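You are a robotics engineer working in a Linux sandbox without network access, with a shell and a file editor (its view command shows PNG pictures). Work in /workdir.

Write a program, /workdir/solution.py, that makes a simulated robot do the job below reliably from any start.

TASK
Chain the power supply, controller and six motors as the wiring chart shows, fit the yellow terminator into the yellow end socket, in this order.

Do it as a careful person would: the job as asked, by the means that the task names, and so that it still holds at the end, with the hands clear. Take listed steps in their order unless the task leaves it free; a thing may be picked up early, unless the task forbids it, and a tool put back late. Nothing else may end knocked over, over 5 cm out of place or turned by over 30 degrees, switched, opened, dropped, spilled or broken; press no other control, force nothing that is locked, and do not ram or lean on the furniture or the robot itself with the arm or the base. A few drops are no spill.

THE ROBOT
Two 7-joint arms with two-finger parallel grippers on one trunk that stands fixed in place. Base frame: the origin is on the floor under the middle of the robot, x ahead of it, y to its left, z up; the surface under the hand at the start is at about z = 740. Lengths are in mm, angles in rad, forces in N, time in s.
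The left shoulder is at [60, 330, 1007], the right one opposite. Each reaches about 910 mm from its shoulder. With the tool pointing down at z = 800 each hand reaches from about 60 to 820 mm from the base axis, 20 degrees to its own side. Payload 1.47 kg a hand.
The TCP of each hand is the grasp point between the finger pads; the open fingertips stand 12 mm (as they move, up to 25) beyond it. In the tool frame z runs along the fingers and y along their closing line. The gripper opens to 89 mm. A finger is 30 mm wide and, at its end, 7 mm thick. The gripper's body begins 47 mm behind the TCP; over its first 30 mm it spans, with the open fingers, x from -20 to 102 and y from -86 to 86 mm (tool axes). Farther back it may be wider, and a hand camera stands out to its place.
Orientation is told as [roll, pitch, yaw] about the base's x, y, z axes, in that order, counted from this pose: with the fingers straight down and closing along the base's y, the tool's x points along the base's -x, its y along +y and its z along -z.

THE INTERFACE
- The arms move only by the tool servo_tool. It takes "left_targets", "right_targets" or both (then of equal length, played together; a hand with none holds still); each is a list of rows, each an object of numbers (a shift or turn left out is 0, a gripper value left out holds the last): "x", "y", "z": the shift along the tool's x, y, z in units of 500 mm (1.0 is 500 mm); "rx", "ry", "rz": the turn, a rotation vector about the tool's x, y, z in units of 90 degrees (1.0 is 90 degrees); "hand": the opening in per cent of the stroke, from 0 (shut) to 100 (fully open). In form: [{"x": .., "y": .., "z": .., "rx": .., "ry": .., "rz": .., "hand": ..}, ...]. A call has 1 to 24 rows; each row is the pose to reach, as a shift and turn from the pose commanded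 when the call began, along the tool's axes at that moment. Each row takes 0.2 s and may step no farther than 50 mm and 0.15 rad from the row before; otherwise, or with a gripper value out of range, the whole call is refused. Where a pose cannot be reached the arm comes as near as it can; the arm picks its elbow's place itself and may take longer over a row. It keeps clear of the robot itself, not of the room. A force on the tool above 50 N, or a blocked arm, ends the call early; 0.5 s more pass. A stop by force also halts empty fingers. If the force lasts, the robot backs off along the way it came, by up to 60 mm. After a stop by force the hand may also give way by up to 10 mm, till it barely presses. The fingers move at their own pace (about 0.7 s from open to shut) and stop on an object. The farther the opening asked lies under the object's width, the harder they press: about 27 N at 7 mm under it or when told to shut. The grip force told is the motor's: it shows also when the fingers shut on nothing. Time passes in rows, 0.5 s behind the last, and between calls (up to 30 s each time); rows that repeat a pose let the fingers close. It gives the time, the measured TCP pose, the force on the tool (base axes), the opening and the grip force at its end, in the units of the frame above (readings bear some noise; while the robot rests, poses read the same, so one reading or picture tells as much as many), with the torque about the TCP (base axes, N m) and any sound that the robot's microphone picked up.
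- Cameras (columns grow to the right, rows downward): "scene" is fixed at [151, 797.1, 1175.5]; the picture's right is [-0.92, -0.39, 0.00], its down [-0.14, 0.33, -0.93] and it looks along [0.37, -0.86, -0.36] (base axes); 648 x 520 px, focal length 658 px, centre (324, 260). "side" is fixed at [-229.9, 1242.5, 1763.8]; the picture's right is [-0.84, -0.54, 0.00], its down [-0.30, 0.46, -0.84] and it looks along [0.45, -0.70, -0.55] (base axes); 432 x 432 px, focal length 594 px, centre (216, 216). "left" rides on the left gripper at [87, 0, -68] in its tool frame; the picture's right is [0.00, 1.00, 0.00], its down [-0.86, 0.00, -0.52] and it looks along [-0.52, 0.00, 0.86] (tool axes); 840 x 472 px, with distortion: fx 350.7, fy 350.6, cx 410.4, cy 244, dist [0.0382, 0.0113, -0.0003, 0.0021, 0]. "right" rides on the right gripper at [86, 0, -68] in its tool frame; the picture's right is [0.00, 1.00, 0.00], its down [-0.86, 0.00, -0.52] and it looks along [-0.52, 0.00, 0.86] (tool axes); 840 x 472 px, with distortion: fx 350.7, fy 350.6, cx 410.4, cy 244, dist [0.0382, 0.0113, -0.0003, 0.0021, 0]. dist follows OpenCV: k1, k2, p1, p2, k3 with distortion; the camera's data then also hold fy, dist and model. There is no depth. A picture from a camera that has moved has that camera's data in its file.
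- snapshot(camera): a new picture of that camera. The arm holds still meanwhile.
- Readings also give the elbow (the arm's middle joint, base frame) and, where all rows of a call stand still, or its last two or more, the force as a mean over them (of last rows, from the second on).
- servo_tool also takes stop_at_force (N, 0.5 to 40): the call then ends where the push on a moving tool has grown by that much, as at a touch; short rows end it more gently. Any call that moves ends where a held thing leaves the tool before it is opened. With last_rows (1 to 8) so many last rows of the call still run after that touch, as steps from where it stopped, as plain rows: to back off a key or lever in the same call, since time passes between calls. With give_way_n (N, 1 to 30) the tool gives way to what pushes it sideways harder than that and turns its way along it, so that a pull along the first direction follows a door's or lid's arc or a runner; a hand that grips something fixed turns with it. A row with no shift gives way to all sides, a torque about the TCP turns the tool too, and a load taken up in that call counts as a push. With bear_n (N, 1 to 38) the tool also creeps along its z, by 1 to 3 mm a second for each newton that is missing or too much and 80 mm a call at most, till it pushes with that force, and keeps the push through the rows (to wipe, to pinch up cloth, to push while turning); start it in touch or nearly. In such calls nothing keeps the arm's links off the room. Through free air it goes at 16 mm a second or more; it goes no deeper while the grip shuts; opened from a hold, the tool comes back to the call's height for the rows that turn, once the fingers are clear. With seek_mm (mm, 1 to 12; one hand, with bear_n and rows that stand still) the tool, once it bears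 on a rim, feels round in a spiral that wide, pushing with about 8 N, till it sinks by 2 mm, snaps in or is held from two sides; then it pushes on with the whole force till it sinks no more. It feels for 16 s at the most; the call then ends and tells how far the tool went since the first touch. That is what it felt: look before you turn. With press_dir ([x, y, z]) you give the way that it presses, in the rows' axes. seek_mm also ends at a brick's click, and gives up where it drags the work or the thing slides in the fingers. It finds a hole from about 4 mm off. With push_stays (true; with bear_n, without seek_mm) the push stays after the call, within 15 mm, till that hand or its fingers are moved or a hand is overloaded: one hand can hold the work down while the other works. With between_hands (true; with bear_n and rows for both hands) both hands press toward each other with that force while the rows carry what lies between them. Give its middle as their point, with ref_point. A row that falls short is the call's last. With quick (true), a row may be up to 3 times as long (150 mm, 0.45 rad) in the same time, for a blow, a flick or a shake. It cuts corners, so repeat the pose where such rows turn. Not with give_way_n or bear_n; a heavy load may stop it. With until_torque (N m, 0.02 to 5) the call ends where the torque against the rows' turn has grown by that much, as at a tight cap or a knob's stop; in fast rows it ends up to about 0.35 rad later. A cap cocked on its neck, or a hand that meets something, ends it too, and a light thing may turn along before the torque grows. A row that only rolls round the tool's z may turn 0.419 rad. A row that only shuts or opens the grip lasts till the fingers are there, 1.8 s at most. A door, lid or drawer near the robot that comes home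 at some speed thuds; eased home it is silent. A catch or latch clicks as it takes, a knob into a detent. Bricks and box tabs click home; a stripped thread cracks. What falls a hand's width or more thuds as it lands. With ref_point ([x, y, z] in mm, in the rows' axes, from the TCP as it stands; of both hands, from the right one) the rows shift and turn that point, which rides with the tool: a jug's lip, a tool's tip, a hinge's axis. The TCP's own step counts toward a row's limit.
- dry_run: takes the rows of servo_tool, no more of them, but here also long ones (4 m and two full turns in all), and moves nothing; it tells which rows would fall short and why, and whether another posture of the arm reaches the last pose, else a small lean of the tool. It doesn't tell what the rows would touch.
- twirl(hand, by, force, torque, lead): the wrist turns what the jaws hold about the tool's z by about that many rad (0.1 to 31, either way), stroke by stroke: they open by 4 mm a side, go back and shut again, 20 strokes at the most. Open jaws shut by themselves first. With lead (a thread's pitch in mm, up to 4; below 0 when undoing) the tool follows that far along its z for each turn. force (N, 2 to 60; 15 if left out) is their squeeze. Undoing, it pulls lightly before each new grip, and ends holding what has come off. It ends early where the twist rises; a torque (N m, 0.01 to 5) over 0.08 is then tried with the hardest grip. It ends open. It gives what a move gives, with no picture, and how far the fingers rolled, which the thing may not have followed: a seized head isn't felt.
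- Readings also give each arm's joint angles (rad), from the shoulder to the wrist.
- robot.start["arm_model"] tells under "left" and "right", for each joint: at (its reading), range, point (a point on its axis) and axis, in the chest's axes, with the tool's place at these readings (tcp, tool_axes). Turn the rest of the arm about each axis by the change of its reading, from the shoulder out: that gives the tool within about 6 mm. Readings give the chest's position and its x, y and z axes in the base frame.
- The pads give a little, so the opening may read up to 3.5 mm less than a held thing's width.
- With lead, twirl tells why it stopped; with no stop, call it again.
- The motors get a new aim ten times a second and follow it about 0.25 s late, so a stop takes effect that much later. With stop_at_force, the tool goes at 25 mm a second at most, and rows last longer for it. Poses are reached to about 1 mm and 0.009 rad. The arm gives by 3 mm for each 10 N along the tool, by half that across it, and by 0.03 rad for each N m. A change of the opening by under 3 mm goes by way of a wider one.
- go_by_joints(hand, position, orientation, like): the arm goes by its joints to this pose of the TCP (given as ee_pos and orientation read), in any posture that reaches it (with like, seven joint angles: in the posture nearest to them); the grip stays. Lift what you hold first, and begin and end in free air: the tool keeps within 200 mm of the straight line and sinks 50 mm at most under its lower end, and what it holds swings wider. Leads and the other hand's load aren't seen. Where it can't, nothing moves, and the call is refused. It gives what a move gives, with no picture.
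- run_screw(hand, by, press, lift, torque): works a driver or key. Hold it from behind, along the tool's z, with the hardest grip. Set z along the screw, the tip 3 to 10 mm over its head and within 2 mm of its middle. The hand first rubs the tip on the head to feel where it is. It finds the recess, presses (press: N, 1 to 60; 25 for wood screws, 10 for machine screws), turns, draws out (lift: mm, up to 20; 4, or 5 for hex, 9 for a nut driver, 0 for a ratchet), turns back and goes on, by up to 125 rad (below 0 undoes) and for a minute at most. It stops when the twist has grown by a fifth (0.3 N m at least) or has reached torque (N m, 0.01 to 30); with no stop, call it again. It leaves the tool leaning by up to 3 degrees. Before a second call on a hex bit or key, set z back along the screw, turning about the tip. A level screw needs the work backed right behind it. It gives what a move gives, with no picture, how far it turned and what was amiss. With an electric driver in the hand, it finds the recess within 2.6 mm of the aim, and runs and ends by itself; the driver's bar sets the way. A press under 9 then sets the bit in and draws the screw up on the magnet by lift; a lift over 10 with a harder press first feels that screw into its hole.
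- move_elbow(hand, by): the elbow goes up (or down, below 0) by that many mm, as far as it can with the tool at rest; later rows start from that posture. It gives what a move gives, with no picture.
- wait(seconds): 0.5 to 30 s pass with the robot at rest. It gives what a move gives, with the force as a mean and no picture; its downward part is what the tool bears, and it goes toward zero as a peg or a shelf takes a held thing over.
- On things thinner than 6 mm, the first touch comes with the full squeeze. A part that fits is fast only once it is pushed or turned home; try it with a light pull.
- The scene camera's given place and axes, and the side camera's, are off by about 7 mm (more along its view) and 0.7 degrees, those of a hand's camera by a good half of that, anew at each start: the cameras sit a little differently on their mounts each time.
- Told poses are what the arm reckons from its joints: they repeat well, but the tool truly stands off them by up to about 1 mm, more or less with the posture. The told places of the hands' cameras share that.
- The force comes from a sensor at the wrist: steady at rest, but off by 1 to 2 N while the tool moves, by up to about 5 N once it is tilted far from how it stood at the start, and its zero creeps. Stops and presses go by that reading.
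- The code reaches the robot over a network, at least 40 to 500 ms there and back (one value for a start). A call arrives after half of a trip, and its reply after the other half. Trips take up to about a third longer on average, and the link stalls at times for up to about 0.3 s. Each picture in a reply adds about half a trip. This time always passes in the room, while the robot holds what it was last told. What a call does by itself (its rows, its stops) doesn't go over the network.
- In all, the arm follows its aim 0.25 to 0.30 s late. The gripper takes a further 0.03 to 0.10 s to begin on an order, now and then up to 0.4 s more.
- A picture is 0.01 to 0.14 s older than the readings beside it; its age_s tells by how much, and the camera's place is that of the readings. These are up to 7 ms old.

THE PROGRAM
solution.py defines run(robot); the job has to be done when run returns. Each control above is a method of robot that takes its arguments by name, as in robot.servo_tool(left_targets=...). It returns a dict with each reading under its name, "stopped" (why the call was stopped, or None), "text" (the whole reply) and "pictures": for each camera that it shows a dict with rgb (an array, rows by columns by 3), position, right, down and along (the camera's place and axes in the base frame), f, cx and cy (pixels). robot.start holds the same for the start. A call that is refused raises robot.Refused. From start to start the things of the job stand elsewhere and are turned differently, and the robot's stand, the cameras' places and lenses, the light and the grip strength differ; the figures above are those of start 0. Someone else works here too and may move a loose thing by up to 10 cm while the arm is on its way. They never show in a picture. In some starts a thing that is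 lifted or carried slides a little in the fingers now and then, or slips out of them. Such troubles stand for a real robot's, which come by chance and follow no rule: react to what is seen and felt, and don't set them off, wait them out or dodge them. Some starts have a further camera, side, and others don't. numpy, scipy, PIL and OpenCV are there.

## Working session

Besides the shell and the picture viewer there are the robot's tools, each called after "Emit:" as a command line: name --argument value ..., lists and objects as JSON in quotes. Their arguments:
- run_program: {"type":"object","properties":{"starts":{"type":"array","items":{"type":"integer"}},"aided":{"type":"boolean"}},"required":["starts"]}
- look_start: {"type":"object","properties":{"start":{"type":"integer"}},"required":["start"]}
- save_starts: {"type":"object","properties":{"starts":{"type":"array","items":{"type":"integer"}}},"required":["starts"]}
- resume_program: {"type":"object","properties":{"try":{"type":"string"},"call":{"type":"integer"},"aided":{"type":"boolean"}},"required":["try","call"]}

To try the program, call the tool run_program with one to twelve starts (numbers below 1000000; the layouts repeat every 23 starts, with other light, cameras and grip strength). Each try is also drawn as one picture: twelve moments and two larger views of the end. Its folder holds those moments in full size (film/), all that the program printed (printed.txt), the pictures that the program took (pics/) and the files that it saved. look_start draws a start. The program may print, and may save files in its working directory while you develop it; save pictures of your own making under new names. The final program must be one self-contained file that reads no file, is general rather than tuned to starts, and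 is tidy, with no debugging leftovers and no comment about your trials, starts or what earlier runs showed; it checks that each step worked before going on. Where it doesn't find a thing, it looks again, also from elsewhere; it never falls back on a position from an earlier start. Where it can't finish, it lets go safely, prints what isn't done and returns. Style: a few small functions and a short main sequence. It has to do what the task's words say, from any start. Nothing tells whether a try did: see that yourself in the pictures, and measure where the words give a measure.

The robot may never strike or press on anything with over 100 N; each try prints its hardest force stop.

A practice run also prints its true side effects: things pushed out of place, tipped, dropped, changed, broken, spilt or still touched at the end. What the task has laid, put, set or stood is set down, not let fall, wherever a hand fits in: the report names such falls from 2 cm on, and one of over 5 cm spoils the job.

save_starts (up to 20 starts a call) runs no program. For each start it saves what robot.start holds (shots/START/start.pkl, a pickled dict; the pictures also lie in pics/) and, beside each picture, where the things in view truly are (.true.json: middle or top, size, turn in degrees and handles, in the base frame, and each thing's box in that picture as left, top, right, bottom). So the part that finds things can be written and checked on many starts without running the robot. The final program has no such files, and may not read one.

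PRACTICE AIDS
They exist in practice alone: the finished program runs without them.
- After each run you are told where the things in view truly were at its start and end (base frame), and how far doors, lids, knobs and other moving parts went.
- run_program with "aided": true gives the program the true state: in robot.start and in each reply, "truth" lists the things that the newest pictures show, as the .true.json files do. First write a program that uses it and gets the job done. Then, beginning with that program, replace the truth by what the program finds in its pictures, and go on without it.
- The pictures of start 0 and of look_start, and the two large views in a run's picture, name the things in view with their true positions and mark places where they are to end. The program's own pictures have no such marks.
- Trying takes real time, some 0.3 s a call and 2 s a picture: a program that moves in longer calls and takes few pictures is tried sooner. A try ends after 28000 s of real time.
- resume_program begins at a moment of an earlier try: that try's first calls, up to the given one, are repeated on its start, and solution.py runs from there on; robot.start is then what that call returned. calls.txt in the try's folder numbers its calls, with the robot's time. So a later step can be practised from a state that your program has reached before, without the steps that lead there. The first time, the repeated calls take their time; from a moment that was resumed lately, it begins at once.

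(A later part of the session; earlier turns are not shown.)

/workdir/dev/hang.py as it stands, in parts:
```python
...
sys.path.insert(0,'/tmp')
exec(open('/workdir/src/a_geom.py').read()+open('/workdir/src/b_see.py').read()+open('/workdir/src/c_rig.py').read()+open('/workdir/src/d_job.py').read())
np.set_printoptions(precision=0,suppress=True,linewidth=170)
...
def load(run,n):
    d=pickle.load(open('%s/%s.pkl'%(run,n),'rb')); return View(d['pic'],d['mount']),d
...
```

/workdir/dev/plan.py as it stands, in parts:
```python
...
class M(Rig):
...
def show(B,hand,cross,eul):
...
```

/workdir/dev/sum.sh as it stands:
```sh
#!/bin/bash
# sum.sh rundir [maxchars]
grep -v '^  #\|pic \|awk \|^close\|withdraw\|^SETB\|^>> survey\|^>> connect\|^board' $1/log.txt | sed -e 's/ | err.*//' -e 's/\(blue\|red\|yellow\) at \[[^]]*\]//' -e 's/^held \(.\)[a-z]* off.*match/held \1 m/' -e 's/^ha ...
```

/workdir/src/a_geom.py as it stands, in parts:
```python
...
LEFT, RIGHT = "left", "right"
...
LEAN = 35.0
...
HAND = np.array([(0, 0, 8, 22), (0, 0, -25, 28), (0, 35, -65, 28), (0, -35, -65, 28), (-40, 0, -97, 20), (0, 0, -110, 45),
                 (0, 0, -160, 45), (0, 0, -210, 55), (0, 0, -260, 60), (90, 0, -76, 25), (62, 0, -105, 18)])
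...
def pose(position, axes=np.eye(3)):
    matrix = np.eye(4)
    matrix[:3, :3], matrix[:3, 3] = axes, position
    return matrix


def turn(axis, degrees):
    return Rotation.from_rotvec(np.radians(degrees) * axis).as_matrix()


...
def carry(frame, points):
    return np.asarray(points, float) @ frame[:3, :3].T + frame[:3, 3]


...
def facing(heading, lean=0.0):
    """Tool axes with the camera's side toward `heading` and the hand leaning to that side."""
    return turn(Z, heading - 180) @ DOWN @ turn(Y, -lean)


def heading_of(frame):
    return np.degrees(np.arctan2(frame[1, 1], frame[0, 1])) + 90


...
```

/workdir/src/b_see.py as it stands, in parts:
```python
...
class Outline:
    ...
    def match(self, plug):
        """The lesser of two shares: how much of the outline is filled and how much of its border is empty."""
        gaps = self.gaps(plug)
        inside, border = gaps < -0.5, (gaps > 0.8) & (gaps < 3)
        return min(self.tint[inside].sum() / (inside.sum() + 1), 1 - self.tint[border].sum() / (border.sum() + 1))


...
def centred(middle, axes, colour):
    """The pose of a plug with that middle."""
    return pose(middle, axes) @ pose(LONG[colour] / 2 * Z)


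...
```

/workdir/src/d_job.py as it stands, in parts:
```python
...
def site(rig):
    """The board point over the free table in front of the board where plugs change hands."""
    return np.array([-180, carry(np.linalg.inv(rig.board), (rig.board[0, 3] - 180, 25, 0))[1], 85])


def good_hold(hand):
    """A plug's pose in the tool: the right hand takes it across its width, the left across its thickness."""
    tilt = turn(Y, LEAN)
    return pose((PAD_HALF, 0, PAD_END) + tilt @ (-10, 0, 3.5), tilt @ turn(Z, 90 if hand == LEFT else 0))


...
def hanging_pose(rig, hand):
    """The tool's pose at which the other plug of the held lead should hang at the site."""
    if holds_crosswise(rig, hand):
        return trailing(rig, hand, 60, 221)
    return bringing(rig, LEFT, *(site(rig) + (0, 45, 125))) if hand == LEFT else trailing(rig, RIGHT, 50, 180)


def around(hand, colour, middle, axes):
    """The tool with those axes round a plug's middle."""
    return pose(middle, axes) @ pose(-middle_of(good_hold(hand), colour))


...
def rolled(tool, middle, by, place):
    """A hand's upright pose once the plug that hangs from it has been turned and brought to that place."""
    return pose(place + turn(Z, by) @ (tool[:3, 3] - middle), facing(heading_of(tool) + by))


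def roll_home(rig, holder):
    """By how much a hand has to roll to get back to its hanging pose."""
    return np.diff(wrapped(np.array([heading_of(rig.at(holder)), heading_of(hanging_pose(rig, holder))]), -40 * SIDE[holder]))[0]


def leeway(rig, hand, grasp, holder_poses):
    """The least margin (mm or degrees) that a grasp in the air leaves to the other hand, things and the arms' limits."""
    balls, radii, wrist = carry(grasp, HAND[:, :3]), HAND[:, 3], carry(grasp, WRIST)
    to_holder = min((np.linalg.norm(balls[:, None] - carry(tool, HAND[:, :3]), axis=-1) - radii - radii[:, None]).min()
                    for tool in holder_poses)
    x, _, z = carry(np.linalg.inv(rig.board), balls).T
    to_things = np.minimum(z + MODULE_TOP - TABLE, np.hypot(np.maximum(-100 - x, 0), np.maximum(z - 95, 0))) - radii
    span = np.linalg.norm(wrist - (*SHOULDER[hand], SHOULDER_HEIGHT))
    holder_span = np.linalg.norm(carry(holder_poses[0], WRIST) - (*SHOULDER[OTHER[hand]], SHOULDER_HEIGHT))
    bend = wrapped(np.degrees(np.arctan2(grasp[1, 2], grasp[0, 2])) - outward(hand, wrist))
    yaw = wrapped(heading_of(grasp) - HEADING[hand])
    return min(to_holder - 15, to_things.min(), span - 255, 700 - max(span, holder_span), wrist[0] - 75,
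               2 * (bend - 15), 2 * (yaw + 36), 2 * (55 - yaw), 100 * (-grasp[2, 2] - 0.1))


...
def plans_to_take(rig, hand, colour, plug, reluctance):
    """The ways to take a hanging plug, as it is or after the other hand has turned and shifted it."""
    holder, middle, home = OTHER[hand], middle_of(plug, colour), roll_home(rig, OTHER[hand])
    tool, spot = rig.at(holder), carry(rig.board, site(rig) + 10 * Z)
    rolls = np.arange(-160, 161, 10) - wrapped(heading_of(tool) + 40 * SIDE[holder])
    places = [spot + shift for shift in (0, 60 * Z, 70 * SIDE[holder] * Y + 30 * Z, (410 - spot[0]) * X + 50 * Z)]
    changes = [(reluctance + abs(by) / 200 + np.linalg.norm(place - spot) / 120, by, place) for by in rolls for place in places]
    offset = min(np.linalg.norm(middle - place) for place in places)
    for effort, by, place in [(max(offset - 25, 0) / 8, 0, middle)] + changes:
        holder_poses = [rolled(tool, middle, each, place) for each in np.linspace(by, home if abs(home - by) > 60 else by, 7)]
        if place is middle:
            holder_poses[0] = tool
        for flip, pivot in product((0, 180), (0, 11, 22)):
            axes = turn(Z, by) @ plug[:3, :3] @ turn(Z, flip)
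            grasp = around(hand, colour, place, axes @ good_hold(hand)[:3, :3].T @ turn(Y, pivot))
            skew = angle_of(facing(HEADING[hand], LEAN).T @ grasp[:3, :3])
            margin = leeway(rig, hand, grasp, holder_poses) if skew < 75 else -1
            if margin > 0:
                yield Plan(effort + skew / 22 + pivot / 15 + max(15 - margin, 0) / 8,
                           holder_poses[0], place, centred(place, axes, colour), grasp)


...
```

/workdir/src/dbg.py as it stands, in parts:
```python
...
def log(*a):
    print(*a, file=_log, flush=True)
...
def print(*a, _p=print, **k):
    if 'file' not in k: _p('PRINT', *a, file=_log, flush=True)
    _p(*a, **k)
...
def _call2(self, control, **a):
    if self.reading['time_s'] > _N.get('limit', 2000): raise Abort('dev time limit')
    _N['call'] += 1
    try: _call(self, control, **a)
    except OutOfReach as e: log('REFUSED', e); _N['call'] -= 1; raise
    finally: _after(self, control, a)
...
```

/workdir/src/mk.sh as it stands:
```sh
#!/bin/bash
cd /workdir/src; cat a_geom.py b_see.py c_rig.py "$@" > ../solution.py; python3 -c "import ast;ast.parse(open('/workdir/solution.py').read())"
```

Emit:
run_program --starts '[0,3,5,6,12,15]' --aided true

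```text
start 0: the program ran to its end; ended at 621 s after 324 calls; force stops 0; side effects: bus lead3 b on the floor; bus lead6 a on the floor; bus lead6 b on the floor; picture: runs/024_start0/film.png
truly, at the start (base frame, mm): red lead middle [529.0, 323.0, 743.0]; red plug middle [417.0, 313.0, 746.0], turned -85.0 degrees; red plug middle [641.0, 333.0, 746.0], turned -85.0 degrees; blue lead middle [383.0, 193.0, 743.0]; blue plug middle [286.0, 248.0, 746.0], turned -120.0 degrees; blue plug middle [478.0, 134.0, 746.0], turned -124.0 degrees; blue lead middle [526.0, 259.0, 743.0]; blue plug middle [419.0, 225.0, 746.0], turned -73.0 degrees; blue plug middle [632.0, 291.0, 746.0], turned -73.0 degrees; blue lead middle [477.0, 160.0, 743.0]; blue plug middle [369.0, 179.0, 746.0], turned -110.0 degrees; blue plug middle [588.0, 164.0, 746.0], turned -82.0 degrees; blue lead middle [520.0, -308.0, 743.0]; blue plug middle [411.0, -285.0, 746.0], turned -100.0 degrees; blue plug middle [630.0, -329.0, 746.0], turned -97.0 degrees; blue lead middle [531.0, -311.0, 744.0]
truly, at the end (base frame, mm): red lead middle [529.0, 323.0, 743.0]; red plug middle [417.0, 313.0, 746.0], turned -85.0 degrees; red plug middle [641.0, 333.0, 746.0], turned -85.0 degrees; blue lead middle [334.0, 141.0, 744.0]; blue plug middle [424.0, 194.0, 746.0], turned -80.0 degrees; blue plug middle [300.0, 46.0, 748.0], turned 7.0 degrees; blue lead middle [525.0, 262.0, 743.0]; blue plug middle [416.0, 240.0, 746.0], turned -82.0 degrees; blue plug middle [632.0, 291.0, 746.0], turned -73.0 degrees; blue lead middle [289.0, -27.0, 32.0]; blue plug middle [209.0, 46.0, 52.0], turned 50.0 degrees; blue plug middle [357.0, -108.0, 6.0], turned 24.0 degrees; blue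 lead middle [357.0, 138.0, 747.0]; blue plug middle [431.0, 211.0, 748.0], turned 46.0 degrees; blue plug middle [322.0, 34.0, 748.0], turned -95.0 degrees; blue lead middle [370.0, -111.0, 772.0]
ABORT dev time limit

start 3: the program ran to its end; ended at 621 s after 325 calls; force stops 0; side effects: bus lead1 a on the floor; bus lead1 b on the floor; bus lead2 a on the floor; bus lead3 a on the floor; bus lead3 b on the floor; bus lead6 a on the floor; picture: runs/024_start3/film.png
truly, at the start (base frame, mm): red lead middle [482.0, 391.0, 743.0]; red plug middle [384.0, 336.0, 746.0], turned -61.0 degrees; red plug middle [580.0, 445.0, 746.0], turned -61.0 degrees; blue lead middle [611.0, 406.0, 743.0]; blue plug middle [504.0, 378.0, 746.0], turned -75.0 degrees; blue plug middle [719.0, 434.0, 746.0], turned -75.0 degrees; blue lead middle [592.0, 332.0, 743.0]; blue plug middle [481.0, 331.0, 746.0], turned -90.0 degrees; blue plug middle [704.0, 334.0, 746.0], turned -89.0 degrees; blue lead middle [460.0, 305.0, 744.0]; blue plug middle [353.0, 273.0, 746.0], turned -74.0 degrees; blue plug middle [565.0, 344.0, 746.0], turned -64.0 degrees; blue lead middle [505.0, -177.0, 743.0]; blue plug middle [394.0, -182.0, 746.0], turned -88.0 degrees; blue plug middle [617.0, -174.0, 746.0], turned -88.0 degrees; blue lead middle [554.0, -243.0, 743.0]
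truly, at the end (base frame, mm): red lead middle [482.0, 391.0, 743.0]; red plug middle [384.0, 336.0, 746.0], turned -61.0 degrees; red plug middle [580.0, 445.0, 746.0], turned -61.0 degrees; blue lead middle [297.0, -71.0, 7.0]; blue plug middle [265.0, 14.0, 8.0], turned -175.0 degrees; blue plug middle [231.0, -116.0, 8.0], turned 123.0 degrees; blue lead middle [256.0, -171.0, 20.0]; blue plug middle [352.0, -208.0, 8.0], turned -102.0 degrees; blue plug middle [216.0, -92.0, 58.0], turned -92.0 degrees; blue lead middle [352.0, 342.0, 4.0]; blue plug middle [244.0, 322.0, 7.0], turned -72.0 degrees; blue plug middle [461.0, 334.0, 6.0], turned -100.0 degrees; blue lead middle [159.0, 25.0, 110.0]; blue plug middle [185.0, -56.0, 57.0], turned 171.0 degrees; blue plug middle [83.0, 89.0, 150.0], turned -129.0 degrees; blue lead middle [203.0, 50.0, 53.0]
ABORT dev time limit

start 5: the program ran to its end; ended at 623 s after 299 calls; force stops 0; side effects: bus lead3 a on the floor; bus lead3 b on the floor; bus lead5 a on the floor; bus lead5 b on the floor; bus lead6 a on the floor; bus lead6 b on the floor; picture: runs/024_start5/film.png
truly, at the start (base frame, mm): red lead middle [610.0, 415.0, 743.0]; red plug middle [498.0, 403.0, 746.0], turned -84.0 degrees; red plug middle [722.0, 425.0, 746.0], turned -84.0 degrees; blue lead middle [682.0, 347.0, 743.0]; blue plug middle [571.0, 339.0, 746.0], turned -86.0 degrees; blue plug middle [793.0, 355.0, 746.0], turned -86.0 degrees; blue lead middle [579.0, 264.0, 743.0]; blue plug middle [468.0, 278.0, 746.0], turned -97.0 degrees; blue plug middle [690.0, 249.0, 746.0], turned -97.0 degrees; blue lead middle [581.0, 186.0, 743.0]; blue plug middle [470.0, 171.0, 746.0], turned -82.0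 degrees; blue plug middle [691.0, 201.0, 746.0], turned -82.0 degrees; blue lead middle [685.0, -294.0, 743.0]; blue plug middle [581.0, -256.0, 746.0], turned -110.0 degrees; blue plug middle [790.0, -332.0, 746.0], turned -110.0 degrees; blue lead middle [550.0, -312.0, 743.0]
truly, at the end (base frame, mm): red lead middle [610.0, 415.0, 743.0]; red plug middle [498.0, 403.0, 746.0], turned -84.0 degrees; red plug middle [722.0, 425.0, 746.0], turned -84.0 degrees; blue lead middle [682.0, 347.0, 743.0]; blue plug middle [571.0, 339.0, 746.0], turned -86.0 degrees; blue plug middle [793.0, 355.0, 746.0], turned -86.0 degrees; blue lead middle [579.0, 264.0, 743.0]; blue plug middle [468.0, 278.0, 746.0], turned -97.0 degrees; blue plug middle [690.0, 249.0, 746.0], turned -97.0 degrees; blue lead middle [328.0, -151.0, 10.0]; blue plug middle [222.0, -137.0, 8.0], turned -164.0 degrees; blue plug middle [422.0, -201.0, 10.0], turned -53.0 degrees; blue lead middle [511.0, 11.0, 753.0]; blue plug middle [491.0, -94.0, 749.0], turned 52.0 degrees; blue plug middle [494.0, 119.0, 749.0], turned -61.0 degrees; blue lead middle [335.0, -125.0, 8.0]
ABORT dev time limit

start 6: the program ran to its end; ended at 622 s after 289 calls; force stops 0; side effects: bus lead4 a on the floor; bus lead6 b on the floor; bus lead3 b is still touched; bus lead5 b is still touched; bus lead5 is still touched; picture: runs/024_start6/film.png
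truly, at the start (base frame, mm): red lead middle [500.0, 427.0, 743.0]; red plug middle [389.0, 409.0, 746.0], turned -81.0 degrees; red plug middle [611.0, 444.0, 746.0], turned -81.0 degrees; blue lead middle [625.0, 412.0, 743.0]; blue plug middle [516.0, 389.0, 746.0], turned -79.0 degrees; blue plug middle [734.0, 433.0, 746.0], turned -79.0 degrees; blue lead middle [614.0, 315.0, 743.0]; blue plug middle [517.0, 260.0, 746.0], turned -60.0 degrees; blue plug middle [716.0, 359.0, 746.0], turned -71.0 degrees; blue lead middle [532.0, 284.0, 743.0]; blue plug middle [432.0, 335.0, 746.0], turned -116.0 degrees; blue plug middle [630.0, 232.0, 746.0], turned -117.0 degrees; blue lead middle [680.0, -179.0, 743.0]; blue plug middle [573.0, -210.0, 746.0], turned -74.0 degrees; blue plug middle [787.0, -150.0, 746.0], turned -74.0 degrees; blue lead middle [572.0, -257.0, 744.0]
truly, at the end (base frame, mm): red lead middle [500.0, 427.0, 743.0]; red plug middle [389.0, 409.0, 746.0], turned -81.0 degrees; red plug middle [611.0, 444.0, 746.0], turned -81.0 degrees; blue lead middle [625.0, 412.0, 743.0]; blue plug middle [516.0, 389.0, 746.0], turned -79.0 degrees; blue plug middle [734.0, 433.0, 746.0], turned -79.0 degrees; blue lead middle [597.0, 322.0, 743.0]; blue plug middle [501.0, 267.0, 746.0], turned -52.0 degrees; blue plug middle [702.0, 355.0, 746.0], turned -79.0 degrees; blue lead middle [332.0, -50.0, 951.0]; blue plug middle [334.0, -44.0, 845.0], turned -84.0 degrees; blue plug middle [359.0, -104.0, 1022.0], turned -85.0 degrees; blue lead middle [269.0, -175.0, 13.0]; blue plug middle [368.0, -213.0, 10.0], turned 179.0 degrees; blue plug middle [208.0, -113.0, 60.0], turned -44.0 degrees; blue lead middle [164.0, -42.0, 640.0]
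ABORT dev time limit

start 12: the program ran to its end; ended at 622 s after 299 calls; force stops 0; side effects: bus lead4 a is still touched; bus lead5 b is still touched; picture: runs/024_start12/film.png
truly, at the start (base frame, mm): red lead middle [495.0, 408.0, 743.0]; red plug middle [383.0, 420.0, 746.0], turned -96.0 degrees; red plug middle [607.0, 395.0, 746.0], turned -96.0 degrees; blue lead middle [465.0, 355.0, 743.0]; blue plug middle [354.0, 370.0, 746.0], turned -98.0 degrees; blue plug middle [575.0, 339.0, 746.0], turned -98.0 degrees; blue lead middle [457.0, 305.0, 743.0]; blue plug middle [349.0, 329.0, 746.0], turned -102.0 degrees; blue plug middle [566.0, 281.0, 746.0], turned -102.0 degrees; blue lead middle [374.0, 300.0, 743.0]; blue plug middle [274.0, 349.0, 746.0], turned -116.0 degrees; blue plug middle [474.0, 251.0, 746.0], turned -116.0 degrees; blue lead middle [384.0, -189.0, 743.0]; blue plug middle [272.0, -188.0, 746.0], turned -91.0 degrees; blue plug middle [495.0, -192.0, 746.0], turned -91.0 degrees; blue lead middle [352.0, -281.0, 743.0]
truly, at the end (base frame, mm): red lead middle [495.0, 408.0, 743.0]; red plug middle [383.0, 420.0, 746.0], turned -96.0 degrees; red plug middle [607.0, 395.0, 746.0], turned -96.0 degrees; blue lead middle [465.0, 355.0, 743.0]; blue plug middle [354.0, 370.0, 746.0], turned -98.0 degrees; blue plug middle [575.0, 339.0, 746.0], turned -98.0 degrees; blue lead middle [457.0, 305.0, 743.0]; blue plug middle [349.0, 329.0, 746.0], turned -102.0 degrees; blue plug middle [566.0, 281.0, 746.0], turned -102.0 degrees; blue lead middle [374.0, 300.0, 743.0]; blue plug middle [274.0, 349.0, 746.0], turned -116.0 degrees; blue plug middle [474.0, 251.0, 746.0], turned -116.0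 degrees; blue lead middle [123.0, -110.0, 71.0]; blue plug middle [141.0, -78.0, 63.0], turned -16.0 degrees; blue plug middle [184.0, -69.0, 53.0], turned -36.0 degrees; blue lead middle [253.0, -33.0, 749.0]
ABORT dev time limit

start 15: the program ran to its end; ended at 621 s after 310 calls; force stops 1, the hardest at 50 N; side effects: bus lead6 b on the floor; bus lead2 b is still touched; bus lead2 is still touched; picture: runs/024_start15/film.png
truly, at the start (base frame, mm): red lead middle [477.0, 302.0, 743.0]; red plug middle [371.0, 266.0, 746.0], turned -72.0 degrees; red plug middle [584.0, 336.0, 746.0], turned -72.0 degrees; blue lead middle [337.0, 227.0, 743.0]; blue plug middle [226.0, 216.0, 746.0], turned -84.0 degrees; blue plug middle [448.0, 237.0, 746.0], turned -84.0 degrees; blue lead middle [431.0, 180.0, 743.0]; blue plug middle [321.0, 160.0, 746.0], turned -80.0 degrees; blue plug middle [541.0, 199.0, 746.0], turned -80.0 degrees; blue lead middle [511.0, 143.0, 743.0]; blue plug middle [404.0, 113.0, 746.0], turned -74.0 degrees; blue plug middle [618.0, 173.0, 746.0], turned -74.0 degrees; blue lead middle [506.0, -373.0, 743.0]; blue plug middle [401.0, -337.0, 746.0], turned -109.0 degrees; blue plug middle [612.0, -409.0, 746.0], turned -109.0 degrees; blue lead middle [451.0, -436.0, 743.0]
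truly, at the end (base frame, mm): red lead middle [477.0, 302.0, 743.0]; red plug middle [371.0, 266.0, 746.0], turned -72.0 degrees; red plug middle [584.0, 336.0, 746.0], turned -72.0 degrees; blue lead middle [336.0, 231.0, 743.0]; blue plug middle [225.0, 225.0, 746.0], turned -84.0 degrees; blue plug middle [448.0, 238.0, 746.0], turned -84.0 degrees; blue lead middle [175.0, 40.0, 745.0]; blue plug middle [276.0, -5.0, 748.0], turned -87.0 degrees; blue plug middle [96.0, 102.0, 750.0], turned 107.0 degrees; blue lead middle [301.0, 122.0, 744.0]; blue plug middle [258.0, 211.0, 747.0], turned -127.0 degrees; blue plug middle [261.0, 31.0, 746.0], turned 135.0 degrees; blue lead middle [506.0, -373.0, 743.0]; blue plug middle [401.0, -337.0, 746.0], turned -109.0 degrees; blue plug middle [612.0, -409.0, 746.0], turned -109.0 degrees; blue lead middle [451.0, -436.0, 743.0]
ABORT dev time limit
```

```bash
cd /workdir; for v in 0 1 2; do grep -h "^DROP $v" runs/024_start*/log.txt | cut -c6-120; done; grep -h "^SETB " runs/024_start*/log.txt | cut -c1-100
```

```text
0 left [] THUD
0 left [] THUD
0 left [[-155, -115, -37], [-115, 100, -29]] THUD
0 right [[-174, -167, -37], [-179, 54, -39]] THUD
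0 left [[-155, 45, -37], [-141, -172, -37]] THUD
0 left [] THUD
0 right [] THUD
0 left [] THUD
0 right [[-211, 191, -39], [-116, 135, -39]] THUD
0 left [] THUD
0 left [[-177, -3, -34]] THUD
0 left [[-179, 186, -38], [-167, -2, -39]] THUD
0 right [] THUD
0 left [] THUD
0 left [] THUD
0 left [] THUD
0 left [] THUD
0 left [] THUD
0 left [] THUD
0 left [] THUD
0 right [] THUD
0 left [] THUD
0 left [[-125, -155, -29], [-181, 37, -35]] THUD
0 left [[-170, 150, -37], [-196, -70, -39]] THUD
1 right [[-119, 154, -39]] THUD
1 left [[-142, -5, -39], [-224, 199, -37]] THUD
1 left [[-428, -17, -37], [-209, -17, -37]] THUD
1 left [[-64, 169, -38], [-184, 22, -36]] 
1 right [] THUD
1 left [[-169, -71, -37], [-308, -26, -37]] THUD
1 left [[-169, 109, -39], [-146, -102, -36]] THUD
1 right [] THUD
1 left [] THUD
1 left [[-118, 158, -39]] THUD
1 left [[-105, 135, -37], [-183, -70, -37]] THUD
1 left [[-151, -24, -37], [-218, 144, -35]] THUD
1 left [] THUD
1 right [[-189, -181, -37], [-142, 35, -39]] THUD
1 left [] THUD
1 left [] THUD
1 left [] THUD
1 left [[-172, 123, -37], [-190, -97, -39]] THUD
1 right [] THUD
1 right [[-131, -139, -30], [-222, 62, -39]] 
1 left [] THUD
1 right [] THUD
1 left [[-214, -31, -35], [-141, 81, -29]] THUD
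1 left [[-215, -53, -37], [-137, -92, -37]] 
2 left [] THUD
2 left [[-128, 154, -37], [-207, -51, -37]] THUD
2 right [[-60, 179, -37], [-165, 1, -37]] THUD
2 left [] THUD
2 left [[-191, -59, -37], [-407, -76, -36]] THUD
2 left [[-131, 167, -30], [-160, -49, -37]] THUD
2 left [] THUD
2 left [] THUD
2 left [[-187, 4, -37], [-367, 75, -39]] 
2 left [[-160, -27, -37], [-342, 78, -35], [-175, 5, -39]] THUD
2 left [] THUD
2 right [] THUD
2 left [[-181, -3, -36], [-118, 12, -21]] THUD
2 left [[-182, 75, -27], [-181, 0, -34]] THUD
2 right [[-166, 146, -39]] THUD
2 left [] THUD
2 left [[-181, -82, -37], [-242, 112, -37]] THUD
2 left [] THUD
2 left [[-145, -119, -36], [-142, 94, -36]] THUD
2 left [] THUD
2 right [[-143, -50, -36], [-222, 31, -36]] THUD
2 left [] THUD
2 left [[-200, 70, -36], [-227, -130, -37]] THUD
SETB a move was cut short: stopped in row 3 (left hand): the force on the tool changed by as much as
SETB a move was cut short: stopped in row 3 (left hand): the force on the tool changed by as much as
SETB the left fingers shut to 0.0 mm, which is not a plug
SETB a move was cut short: stopped in row 3 (left hand): the force on the tool changed by as much as
SETB a move was cut short: stopped in row 3 (left hand): the force on the tool changed by as much as
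SETB a move was cut short: stopped in row 3 (left hand): the force on the tool passed its limit at 5
SETB a move was cut short: stopped in row 3 (left hand): the force on the tool changed by as much as
SETB the blue plug is no longer where it lay
```

```bash
cd /workdir; python3 - <<'E'
import re,glob,pickle,numpy as np,collections
exec(open('src/a_geom.py').read())
res=collections.defaultdict(list)
for d in sorted(glob.glob('runs/024_start*')):
    L=open(d+'/log.txt').read().split('\n'); last=None; seen=[]
    for i,l in enumerate(L):
        if l.startswith('DROP'): last=l.split()[1:3]
        m=re.match(r'   pic (\d+[lr])',l)
        if m and last:
            p=pickle.load(open(f'{d}/{m[1]}.pkl','rb')); B=np.linalg.inv(p['board'])
            P=[np.array(t['centre']) for t in p['truth'] or [] if 'plug' in t['name']]
            new=[q for q in P if all(np.linalg.norm(q-s)>25 for s in seen) and abs(q[1]-25)<330 and carry(B,q)[0]<-50]
            seen+=new
            res[last[0]].append((d[14:],last[1][0],[(int(carry(B,q)[0]),int(q[1]-25),int(q[2]-740)) for q in new])); last=None
            seen=[s for s in seen if any(np.linalg.norm(q-s)<25 for q in P) or s[2]<600]
for v in sorted(res):
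    print(v,'floor',sum(any(q[2]<-100 for q in r[2]) for r in res[v]),'of',len(res[v]),'none seen',sum(not r[2] for r in res[v]))
    print('   ',*[r[2] for r in res[v] if r[2] and not any(q[2]<-100 for q in r[2])])
E
```

```text
0 floor 4 of 23 none seen 10
    [(-154, -115, 8), (-114, 100, 16)] [(-87, 304, 6), (-162, 324, 6), (-174, -167, 8), (-178, 54, 6)] [(-154, 45, 8), (-141, -172, 8)] [(-65, 241, 6), (-210, 191, 6), (-115, 135, 6)] [(-178, 186, 7), (-167, -2, 6)] [(-153, 311, 6), (-56, 306, 6), (-184, 248, 6), (-143, -207, 6)] [(-70, 235, 6), (-155, 310, 6)] [(-125, -155, 16), (-180, 37, 10)] [(-170, 150, 8), (-196, -70, 6)]
1 floor 1 of 24 none seen 10
    [(-71, 288, 6), (-202, 223, 6), (-69, 200, 6), (-118, 154, 6), (-75, -310, 6)] [(-142, -5, 6), (-224, 199, 8)] [(-428, -16, 8), (-209, -17, 8)] [(-63, 169, 7), (-184, 22, 9)] [(-169, -71, 8), (-308, -26, 8)] [(-168, 109, 6), (-146, -102, 9)] [(-183, -70, 8)] [(-151, -24, 8), (-217, 144, 10)] [(-189, -181, 8), (-142, 35, 6)] [(-190, -97, 6)] [(-131, -139, 15), (-221, 62, 6)] [(-214, -31, 10), (-140, 81, 16)] [(-215, -53, 8), (-137, -92, 8)]
2 floor 1 of 23 none seen 9
    [(-207, -51, 8)] [(-165, 1, 8)] [(-191, -59, 8), (-407, -76, 9)] [(-130, 167, 15), (-160, -49, 8)] [(-187, 4, 8), (-367, 75, 6)] [(-342, 78, 10)] [(-181, -3, 9), (-118, 12, 24)] [(-182, 75, 18), (-181, 0, 11)] [(-64, 314, 6), (-167, 253, 6), (-165, 146, 6), (-55, -281, 6)] [(-241, 112, 8)] [(-145, -119, 9), (-141, 94, 9)] [(-143, -50, 9), (-221, 31, 9)] [(-199, 70, 9), (-227, -130, 8)]
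```

View /workdir/start0/pics/000_side.png

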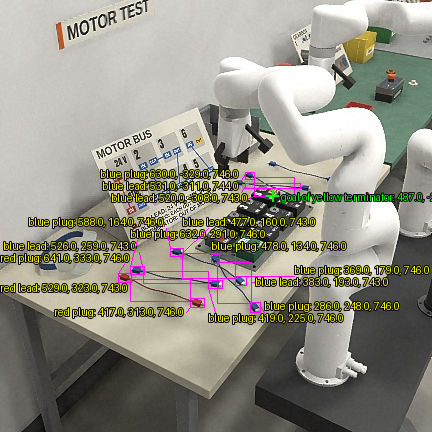

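```bash
cd /workdir; dev/sum.sh runs/019_start17 3000; cd dev; python3 plan.py | cut -c1-330
```

```text
KEY (5, 1); pick_up #28; hang_lead right #36; take left #39;hang [3 7 5] m 95;SKEW [83 0 0] h90;hang [-2 2 0] m 93;SKEW [-7 -2 0] h180;PLAN e0 m14;held l m 97; put_down right #62; hang_lead left #68; take right #70;hang [19 7 2] m 91;SKEW [67 8 -4] h-180;hang [ 1 6 -20] m 93;SKEW [69 8 -6] h-200;!! no way was seen to take the hanging plug; hang_lead left #90; take right #92;hang [16 12 -0] m 90;SKEW [73 9 -5] h-180;hang [ 1 4 -18] m 92;SKEW [66 8 -6] h-200;!! no way was seen to take the hanging plug; let_go #109; hang_lead left #111; pick_up #119; hang_lead left #127; take right #130;hang [-17 0 24 ] m 93;SKEW [ -7 -20 38] h90;PLAN e2 m18;held r m 94; put_down left #140; hang_lead right #146; take left #148;hang [-17 -15 5] m 96;SKEW [ 61 3 -11] h-90;hang [-5 1 1] m 93;SKEW [-9 -5 9] h30;PLAN e0 m30;held l m 95; bring 6 IN #172; plug_in right blue 6 IN #176;held r m 95;SEEK right [ 0 0 -1] snap; plug_in left blue 5 OUT #185;held l m 97;FAULT ['plug_in', 2, 1, 'left'] left;SEEK left [0 0 2] snap; terminate 6 OUT #196; take_terminator #196; pick_up yellow #196; plug_in right yellow 6 OUT #222;held r m 89;SEEK right [ 1 -0 -2] snap; let_go #231;

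(437, 32) | r | 0 | (0, 0, 0) take [-0.  0. -0.] m25 | (-12, 3, 5) h-170 take [-2.  3.  5.] m15 | (45, -8, 50) h-200+ take [25. -8. 28.] m16 | (-70, 22, -58) h80+ take [ 10. -22.  36.] m20 | (-25, 15, -56) h30 take [  5. -15.  34.] m11 | (0, 45, 0) h-140+ take [40. 45.  0.] m21
(437, 32) | r | 1 | (0, 0, 0) take [-0.  0. -0.] m43 | (73, 10, 0) h20 take [ 3. 10. -0.] m21 | (-60, 0, 0) h-30 take [ 0.  0. -0.] m11
(437, 32) | r | -1 | (0, 0, 0) take [-0.  0. -0.] m41 | (85, 0, 0) h-170 take [ 5.  0. -0.] m47
(437, 32) | l | 0 | (0, 8, 0) take [-0.  8. -0.] m28 | (10, 39, 4) h70 take [-10. -39.  -4.] m21 | (40, 55, 10) h40 take [-10. -55. -10.] m36 | (0, 0, 50) h-90+ take [-0.  0. 39.] m18
(437, 32) | l | 1 | (0, 0, 0) take [-0.  0. -0.] m28 | (85, 0, 0) h0 take [-5.  0. -0.] m29 | (-60, 0, 0) h-30 take [ 0.  0. -0.] m28
(437, 32) | l | -1 | (0, 0, 0) take [-0.  0. -0.] m28 | (85, 0, 0) h180 take [-5.  0. -0.] m29
(687, 82) | r | 0 | (0, 0, 0) take [-0.  0. -0.] m25 | (-12, 3, 5) take [-12.   3.   5.] m34 | (45, -8, 50) h-200+ take [25. -8. 28.] m16 | (-70, 22, -58) h60 take [-10. -22.  36.] m20 | (-25, 15, -56) h20 take [ -5. -15.  34.] m23 | (0, 45, 0) h-170 take [10. 45.  0.] m21
(687, 82) | r | 1 | (0, 0, 0) take [-0.  0. -0.] m60 | (73, 10, 0) h20 take [ 3. 10. -0.] m34 | (-60, 0, 0) h-30 take [ 0.  0. -0.] m11
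(687, 82) | r | -1 | (0, 0, 0) take [-0.  0. -0.] m41 | (85, 0, 0) h-170 take [ 5.  0. -0.] m27
(687, 82) | l | 0 | (0, 8, 0) take [-0.  8. -0.] m28 | (10, 39, 4) h-80 take [20. 39.  4.] m23 | (40, 55, 10) take [40. 55. 10.] m30 | (0, 0, 50) take [-0.  0. 39.] m18
(687, 82) | l | 1 | (0, 0, 0) take [-0.  0. -0.] m42 | (85, 0, 0) h0+ take [-5.  0. -0.] m15 | (-60, 0, 0) h-30 take [ 0.  0. -0.] m19
(687, 82) | l | -1 | (0, 0, 0) take [-0.  0. -0.] m42 | (85, 0, 0) h180+ take [-5.  0. -0.] m15
12.436920404434204
```

```bash
cd /workdir/src; python3 - <<'E'
s=open('d_job.py').read()
s=s.replace("2 * (55 - yaw)","2 * (85 - yaw)").replace("if skew < 75 else","if skew < 85 else")
open('d_job.py','w').write(s)
E
cd ../dev; cat > plan2.py <<'E'
from plan import *
for B in ((437,32),(437,182),(537,132),(687,82)):
  for hand,cross in ((RIGHT,0),(LEFT,0)):
    print(B,hand[0],*[show(B,hand,cross,(y,8,-4)) for y in (-80,-65,-50,-35,50,67,80,90)],sep=' | ')
# upright L holder at its limit
for B in ((437,32),(437,182),(537,132),(687,82)):
  out=[]
  for y in (-80,-65,-50,-35,50,67,80,90):
    r=M(B); r.holds[LEFT]=good_hold(LEFT); t=hanging_pose(r,LEFT); r.p[LEFT]=pose(t[:3,3],facing(160))
    A=turn(Z,270); U=facing(270,LEAN)@good_hold(RIGHT)[:3,:3]
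    plug=centred(carry(r.board,site(r)-10*Z),A@Rotation.from_euler('ZXY',(y,8,-6),degrees=True).as_matrix()@A.T@U,'blue')
    p=min(plans_to_take(r,RIGHT,'blue',plug,1.2),key=lambda p:p.effort,default=None)
    out.append('%d: '%y+('NONE' if p is None else 'h%.0f z%.0f e%.1f m%.0f'%(heading_of(p.holder_pose),p.place[2],p.effort,leeway(r,RIGHT,p.grasp,[p.holder_pose]))))
  print(B,*out,sep=' | ')
E
python3 plan2.py | sed 's/,  *8, -4)//g; s/  */ /g' | cut -c1-420
```

```text
(437, 32) | r | (-80 h-200+ take [80. -8. 4.] m2 | (-65 NONE | (-50 NONE | (-35 h-150 take [-5. 8. -4.] m3 | (50 h-200 take [30. 8. -4.] m22 | (67 h-200 take [47. 8. -4.] m17 | (80 h-200 take [60. 8. -4.] m17 | (90 h-200 take [70. 8. -4.] m17
(437, 32) | l | (-80 h-10 take [-0. 8. -4.] m31 | (-65 h-30 take [-5. 8. -4.] m32 | (-50 h-40 take [ 0. 8. -4.] m32 | (-35 h-60 take [-5. 8. -4.] m31 | (50 h40 take [ 0. -8. 4.] m13 | (67 h20 take [-3. -8. 4.] m12 | (80 h10 take [-0. -8. 4.] m13 | (90 h0 take [-0. -8. 4.] m13
(437, 182) | r | (-80 h-200+ take [80. -8. 4.] m2 | (-65 NONE | (-50 NONE | (-35 h-150 take [-5. 8. -4.] m3 | (50 h-200 take [30. 8. -4.] m22 | (67 h-200 take [47. 8. -4.] m17 | (80 h-200 take [60. 8. -4.] m17 | (90 h-200 take [70. 8. -4.] m17
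(437, 182) | l | (-80 h-10 take [-0. 8. -4.] m31 | (-65 h-30 take [-5. 8. -4.] m32 | (-50 h-40 take [ 0. 8. -4.] m32 | (-35 h-60 take [-5. 8. -4.] m31 | (50 h40 take [ 0. -8. 4.] m13 | (67 h20 take [-3. -8. 4.] m12 | (80 h10 take [-0. -8. 4.] m13 | (90 h0 take [-0. -8. 4.] m13
(537, 132) | r | (-80 h-200+ take [80. -8. 4.] m2 | (-65 NONE | (-50 NONE | (-35 h-150 take [-5. 8. -4.] m3 | (50 h-200 take [30. 8. -4.] m22 | (67 h-200 take [47. 8. -4.] m17 | (80 h-200 take [60. 8. -4.] m17 | (90 h-200 take [70. 8. -4.] m17
(537, 132) | l | (-80 h-10 take [-0. 8. -4.] m31 | (-65 h-30 take [-5. 8. -4.] m32 | (-50 h-40 take [ 0. 8. -4.] m32 | (-35 h-60 take [-5. 8. -4.] m31 | (50 h30 take [-10. -8. 4.] m47 | (67 h10 take [-13. -8. 4.] m46 | (80 h0 take [-10. -8. 4.] m48 | (90 h-10 take [-10. -8. 4.] m47
(687, 82) | r | (-80 h-200+ take [80. -8. 4.] m2 | (-65 NONE | (-50 NONE | (-35 h-150 take [-5. 8. -4.] m3 | (50 h-200 take [30. 8. -4.] m22 | (67 h-200 take [47. 8. -4.] m17 | (80 h-200 take [60. 8. -4.] m17 | (90 h-200 take [70. 8. -4.] m17
(687, 82) | l | (-80 h-10 take [-0. 8. -4.] m27 | (-65 h-20 take [ 5. 8. -4.] m32 | (-50 h-40 take [ 0. 8. -4.] m27 | (-35 h-50 take [ 5. 8. -4.] m31 | (50 h30 take [-10. -8. 4.] m15 | (67 h10 take [-13. -8. 4.] m20 | (80 h0 take [-10. -8. 4.] m24 | (90 h-10 take [-10. -8. 4.] m29
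(437, 32) | -80: NONE | -65: NONE | -50: h210 z880 e3.6 m1 | -35: h200 z880 e2.9 m7 | 50: h160 z880 e3.5 m21 | 67: h160 z880 e4.3 m21 | 80: h260 z880 e2.2 m19 | 90: h250 z880 e2.1 m25
(437, 182) | -80: NONE | -65: NONE | -50: h210 z880 e3.6 m1 | -35: h200 z880 e2.9 m7 | 50: h160 z880 e3.5 m21 | 67: h160 z880 e4.3 m21 | 80: h260 z880 e2.2 m19 | 90: h250 z880 e2.1 m25
(537, 132) | -80: NONE | -65: NONE | -50: h210 z880 e3.6 m1 | -35: h190 z880 e2.9 m7 | 50: h160 z880 e3.5 m21 | 67: h160 z880 e4.3 m21 | 80: h260 z880 e2.2 m19 | 90: h250 z880 e2.1 m25
(687, 82) | -80: NONE | -65: NONE | -50: h210 z880 e3.6 m1 | -35: h190 z880 e2.9 m7 | 50: h160 z880 e3.5 m21 | 67: h160 z880 e4.3 m21 | 80: h260 z880 e2.2 m19 | 90: h250 z880 e2.1 m25
```

```bash
cd /workdir/dev; cat > plan3.py <<'E'
from plan import *
B=(537,132); r=M(B); r.holds[LEFT]=good_hold(LEFT); t=hanging_pose(r,LEFT); r.p[LEFT]=t
mid=carry(r.board,site(r)+10*Z); print(t[:3,3]-mid, roll_home(r,LEFT))
for by in range(-20,300,20):
    hp=rolled(t,mid,by,mid); out=[]
    for yaw in (-30,0,30):
        grasp=around(RIGHT,'blue',mid,facing(270+yaw,LEAN))
        balls, radii = carry(grasp, HAND[:, :3]), HAND[:, 3]
        d=np.linalg.norm(balls[:, None] - carry(hp, HAND[:, :3]), axis=-1) - radii - radii[:, None]
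        out.append('%.0f %s'%(d.min(),np.unravel_index(d.argmin(),d.shape)))
    print(by,hp[:3,3]-mid,*[o.replace('np.int64','') for o in out])
E
python3 plan3.py
```

```text
[-12.  45. 148.] 0.0
-20 [  4.  46. 148.] 39 ((4), (0)) 41 ((4), (0)) 37 ((4), (0))
0 [-12.  45. 148.] 35 ((4), (0)) 40 ((4), (0)) 40 ((4), (0))
20 [-27.  38. 148.] 29 ((4), (0)) 37 ((4), (0)) 41 ((4), (0))
40 [-38.  27. 148.] 17 ((7), (9)) 32 ((4), (0)) 39 ((4), (0))
60 [-45.  12. 148.] -18 ((7), (9)) 25 ((4), (0)) 35 ((4), (0))
80 [-46.  -4. 148.] -43 ((7), (9)) -1 ((7), (9)) 29 ((4), (0))
100 [-42. -20. 148.] -30 ((7), (9)) -34 ((7), (9)) 17 ((7), (9))
120 [-33. -33. 148.] -25 ((5), (0)) -42 ((7), (9)) -18 ((7), (9))
140 [-20. -42. 148.] -28 ((7), (2)) -20 ((5), (0)) -43 ((7), (9))
160 [ -4. -46. 148.] -20 ((5), (0)) -27 ((5), (0)) -30 ((7), (9))
180 [ 12. -45. 148.] -7 ((5), (0)) -26 ((7), (2)) -25 ((5), (0))
200 [ 27. -38. 148.] 5 ((4), (0)) -14 ((5), (0)) -28 ((7), (2))
220 [ 38. -27. 148.] 16 ((4), (0)) -0 ((4), (0)) -20 ((5), (0))
240 [ 45. -12. 148.] 25 ((4), (0)) 11 ((4), (0)) -7 ((5), (0))
260 [ 46.   4. 148.] 32 ((4), (0)) 20 ((4), (0)) 5 ((4), (0))
280 [ 42.  20. 148.] 37 ((4), (0)) 29 ((4), (0)) 16 ((4), (0))
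```

```bash
cd /workdir/src; sed -i "s/_N.get('limit', 2000)/_N.get('limit', 2600)/" dbg.py; ./mk.sh d_job.py dbg.py; nproc; df -h /workdir | tail -1; du -sh /workdir/runs
```

```text
2
/dev/vda        252G  5.9G   76G   8% /
4.3G	/workdir/runs
```

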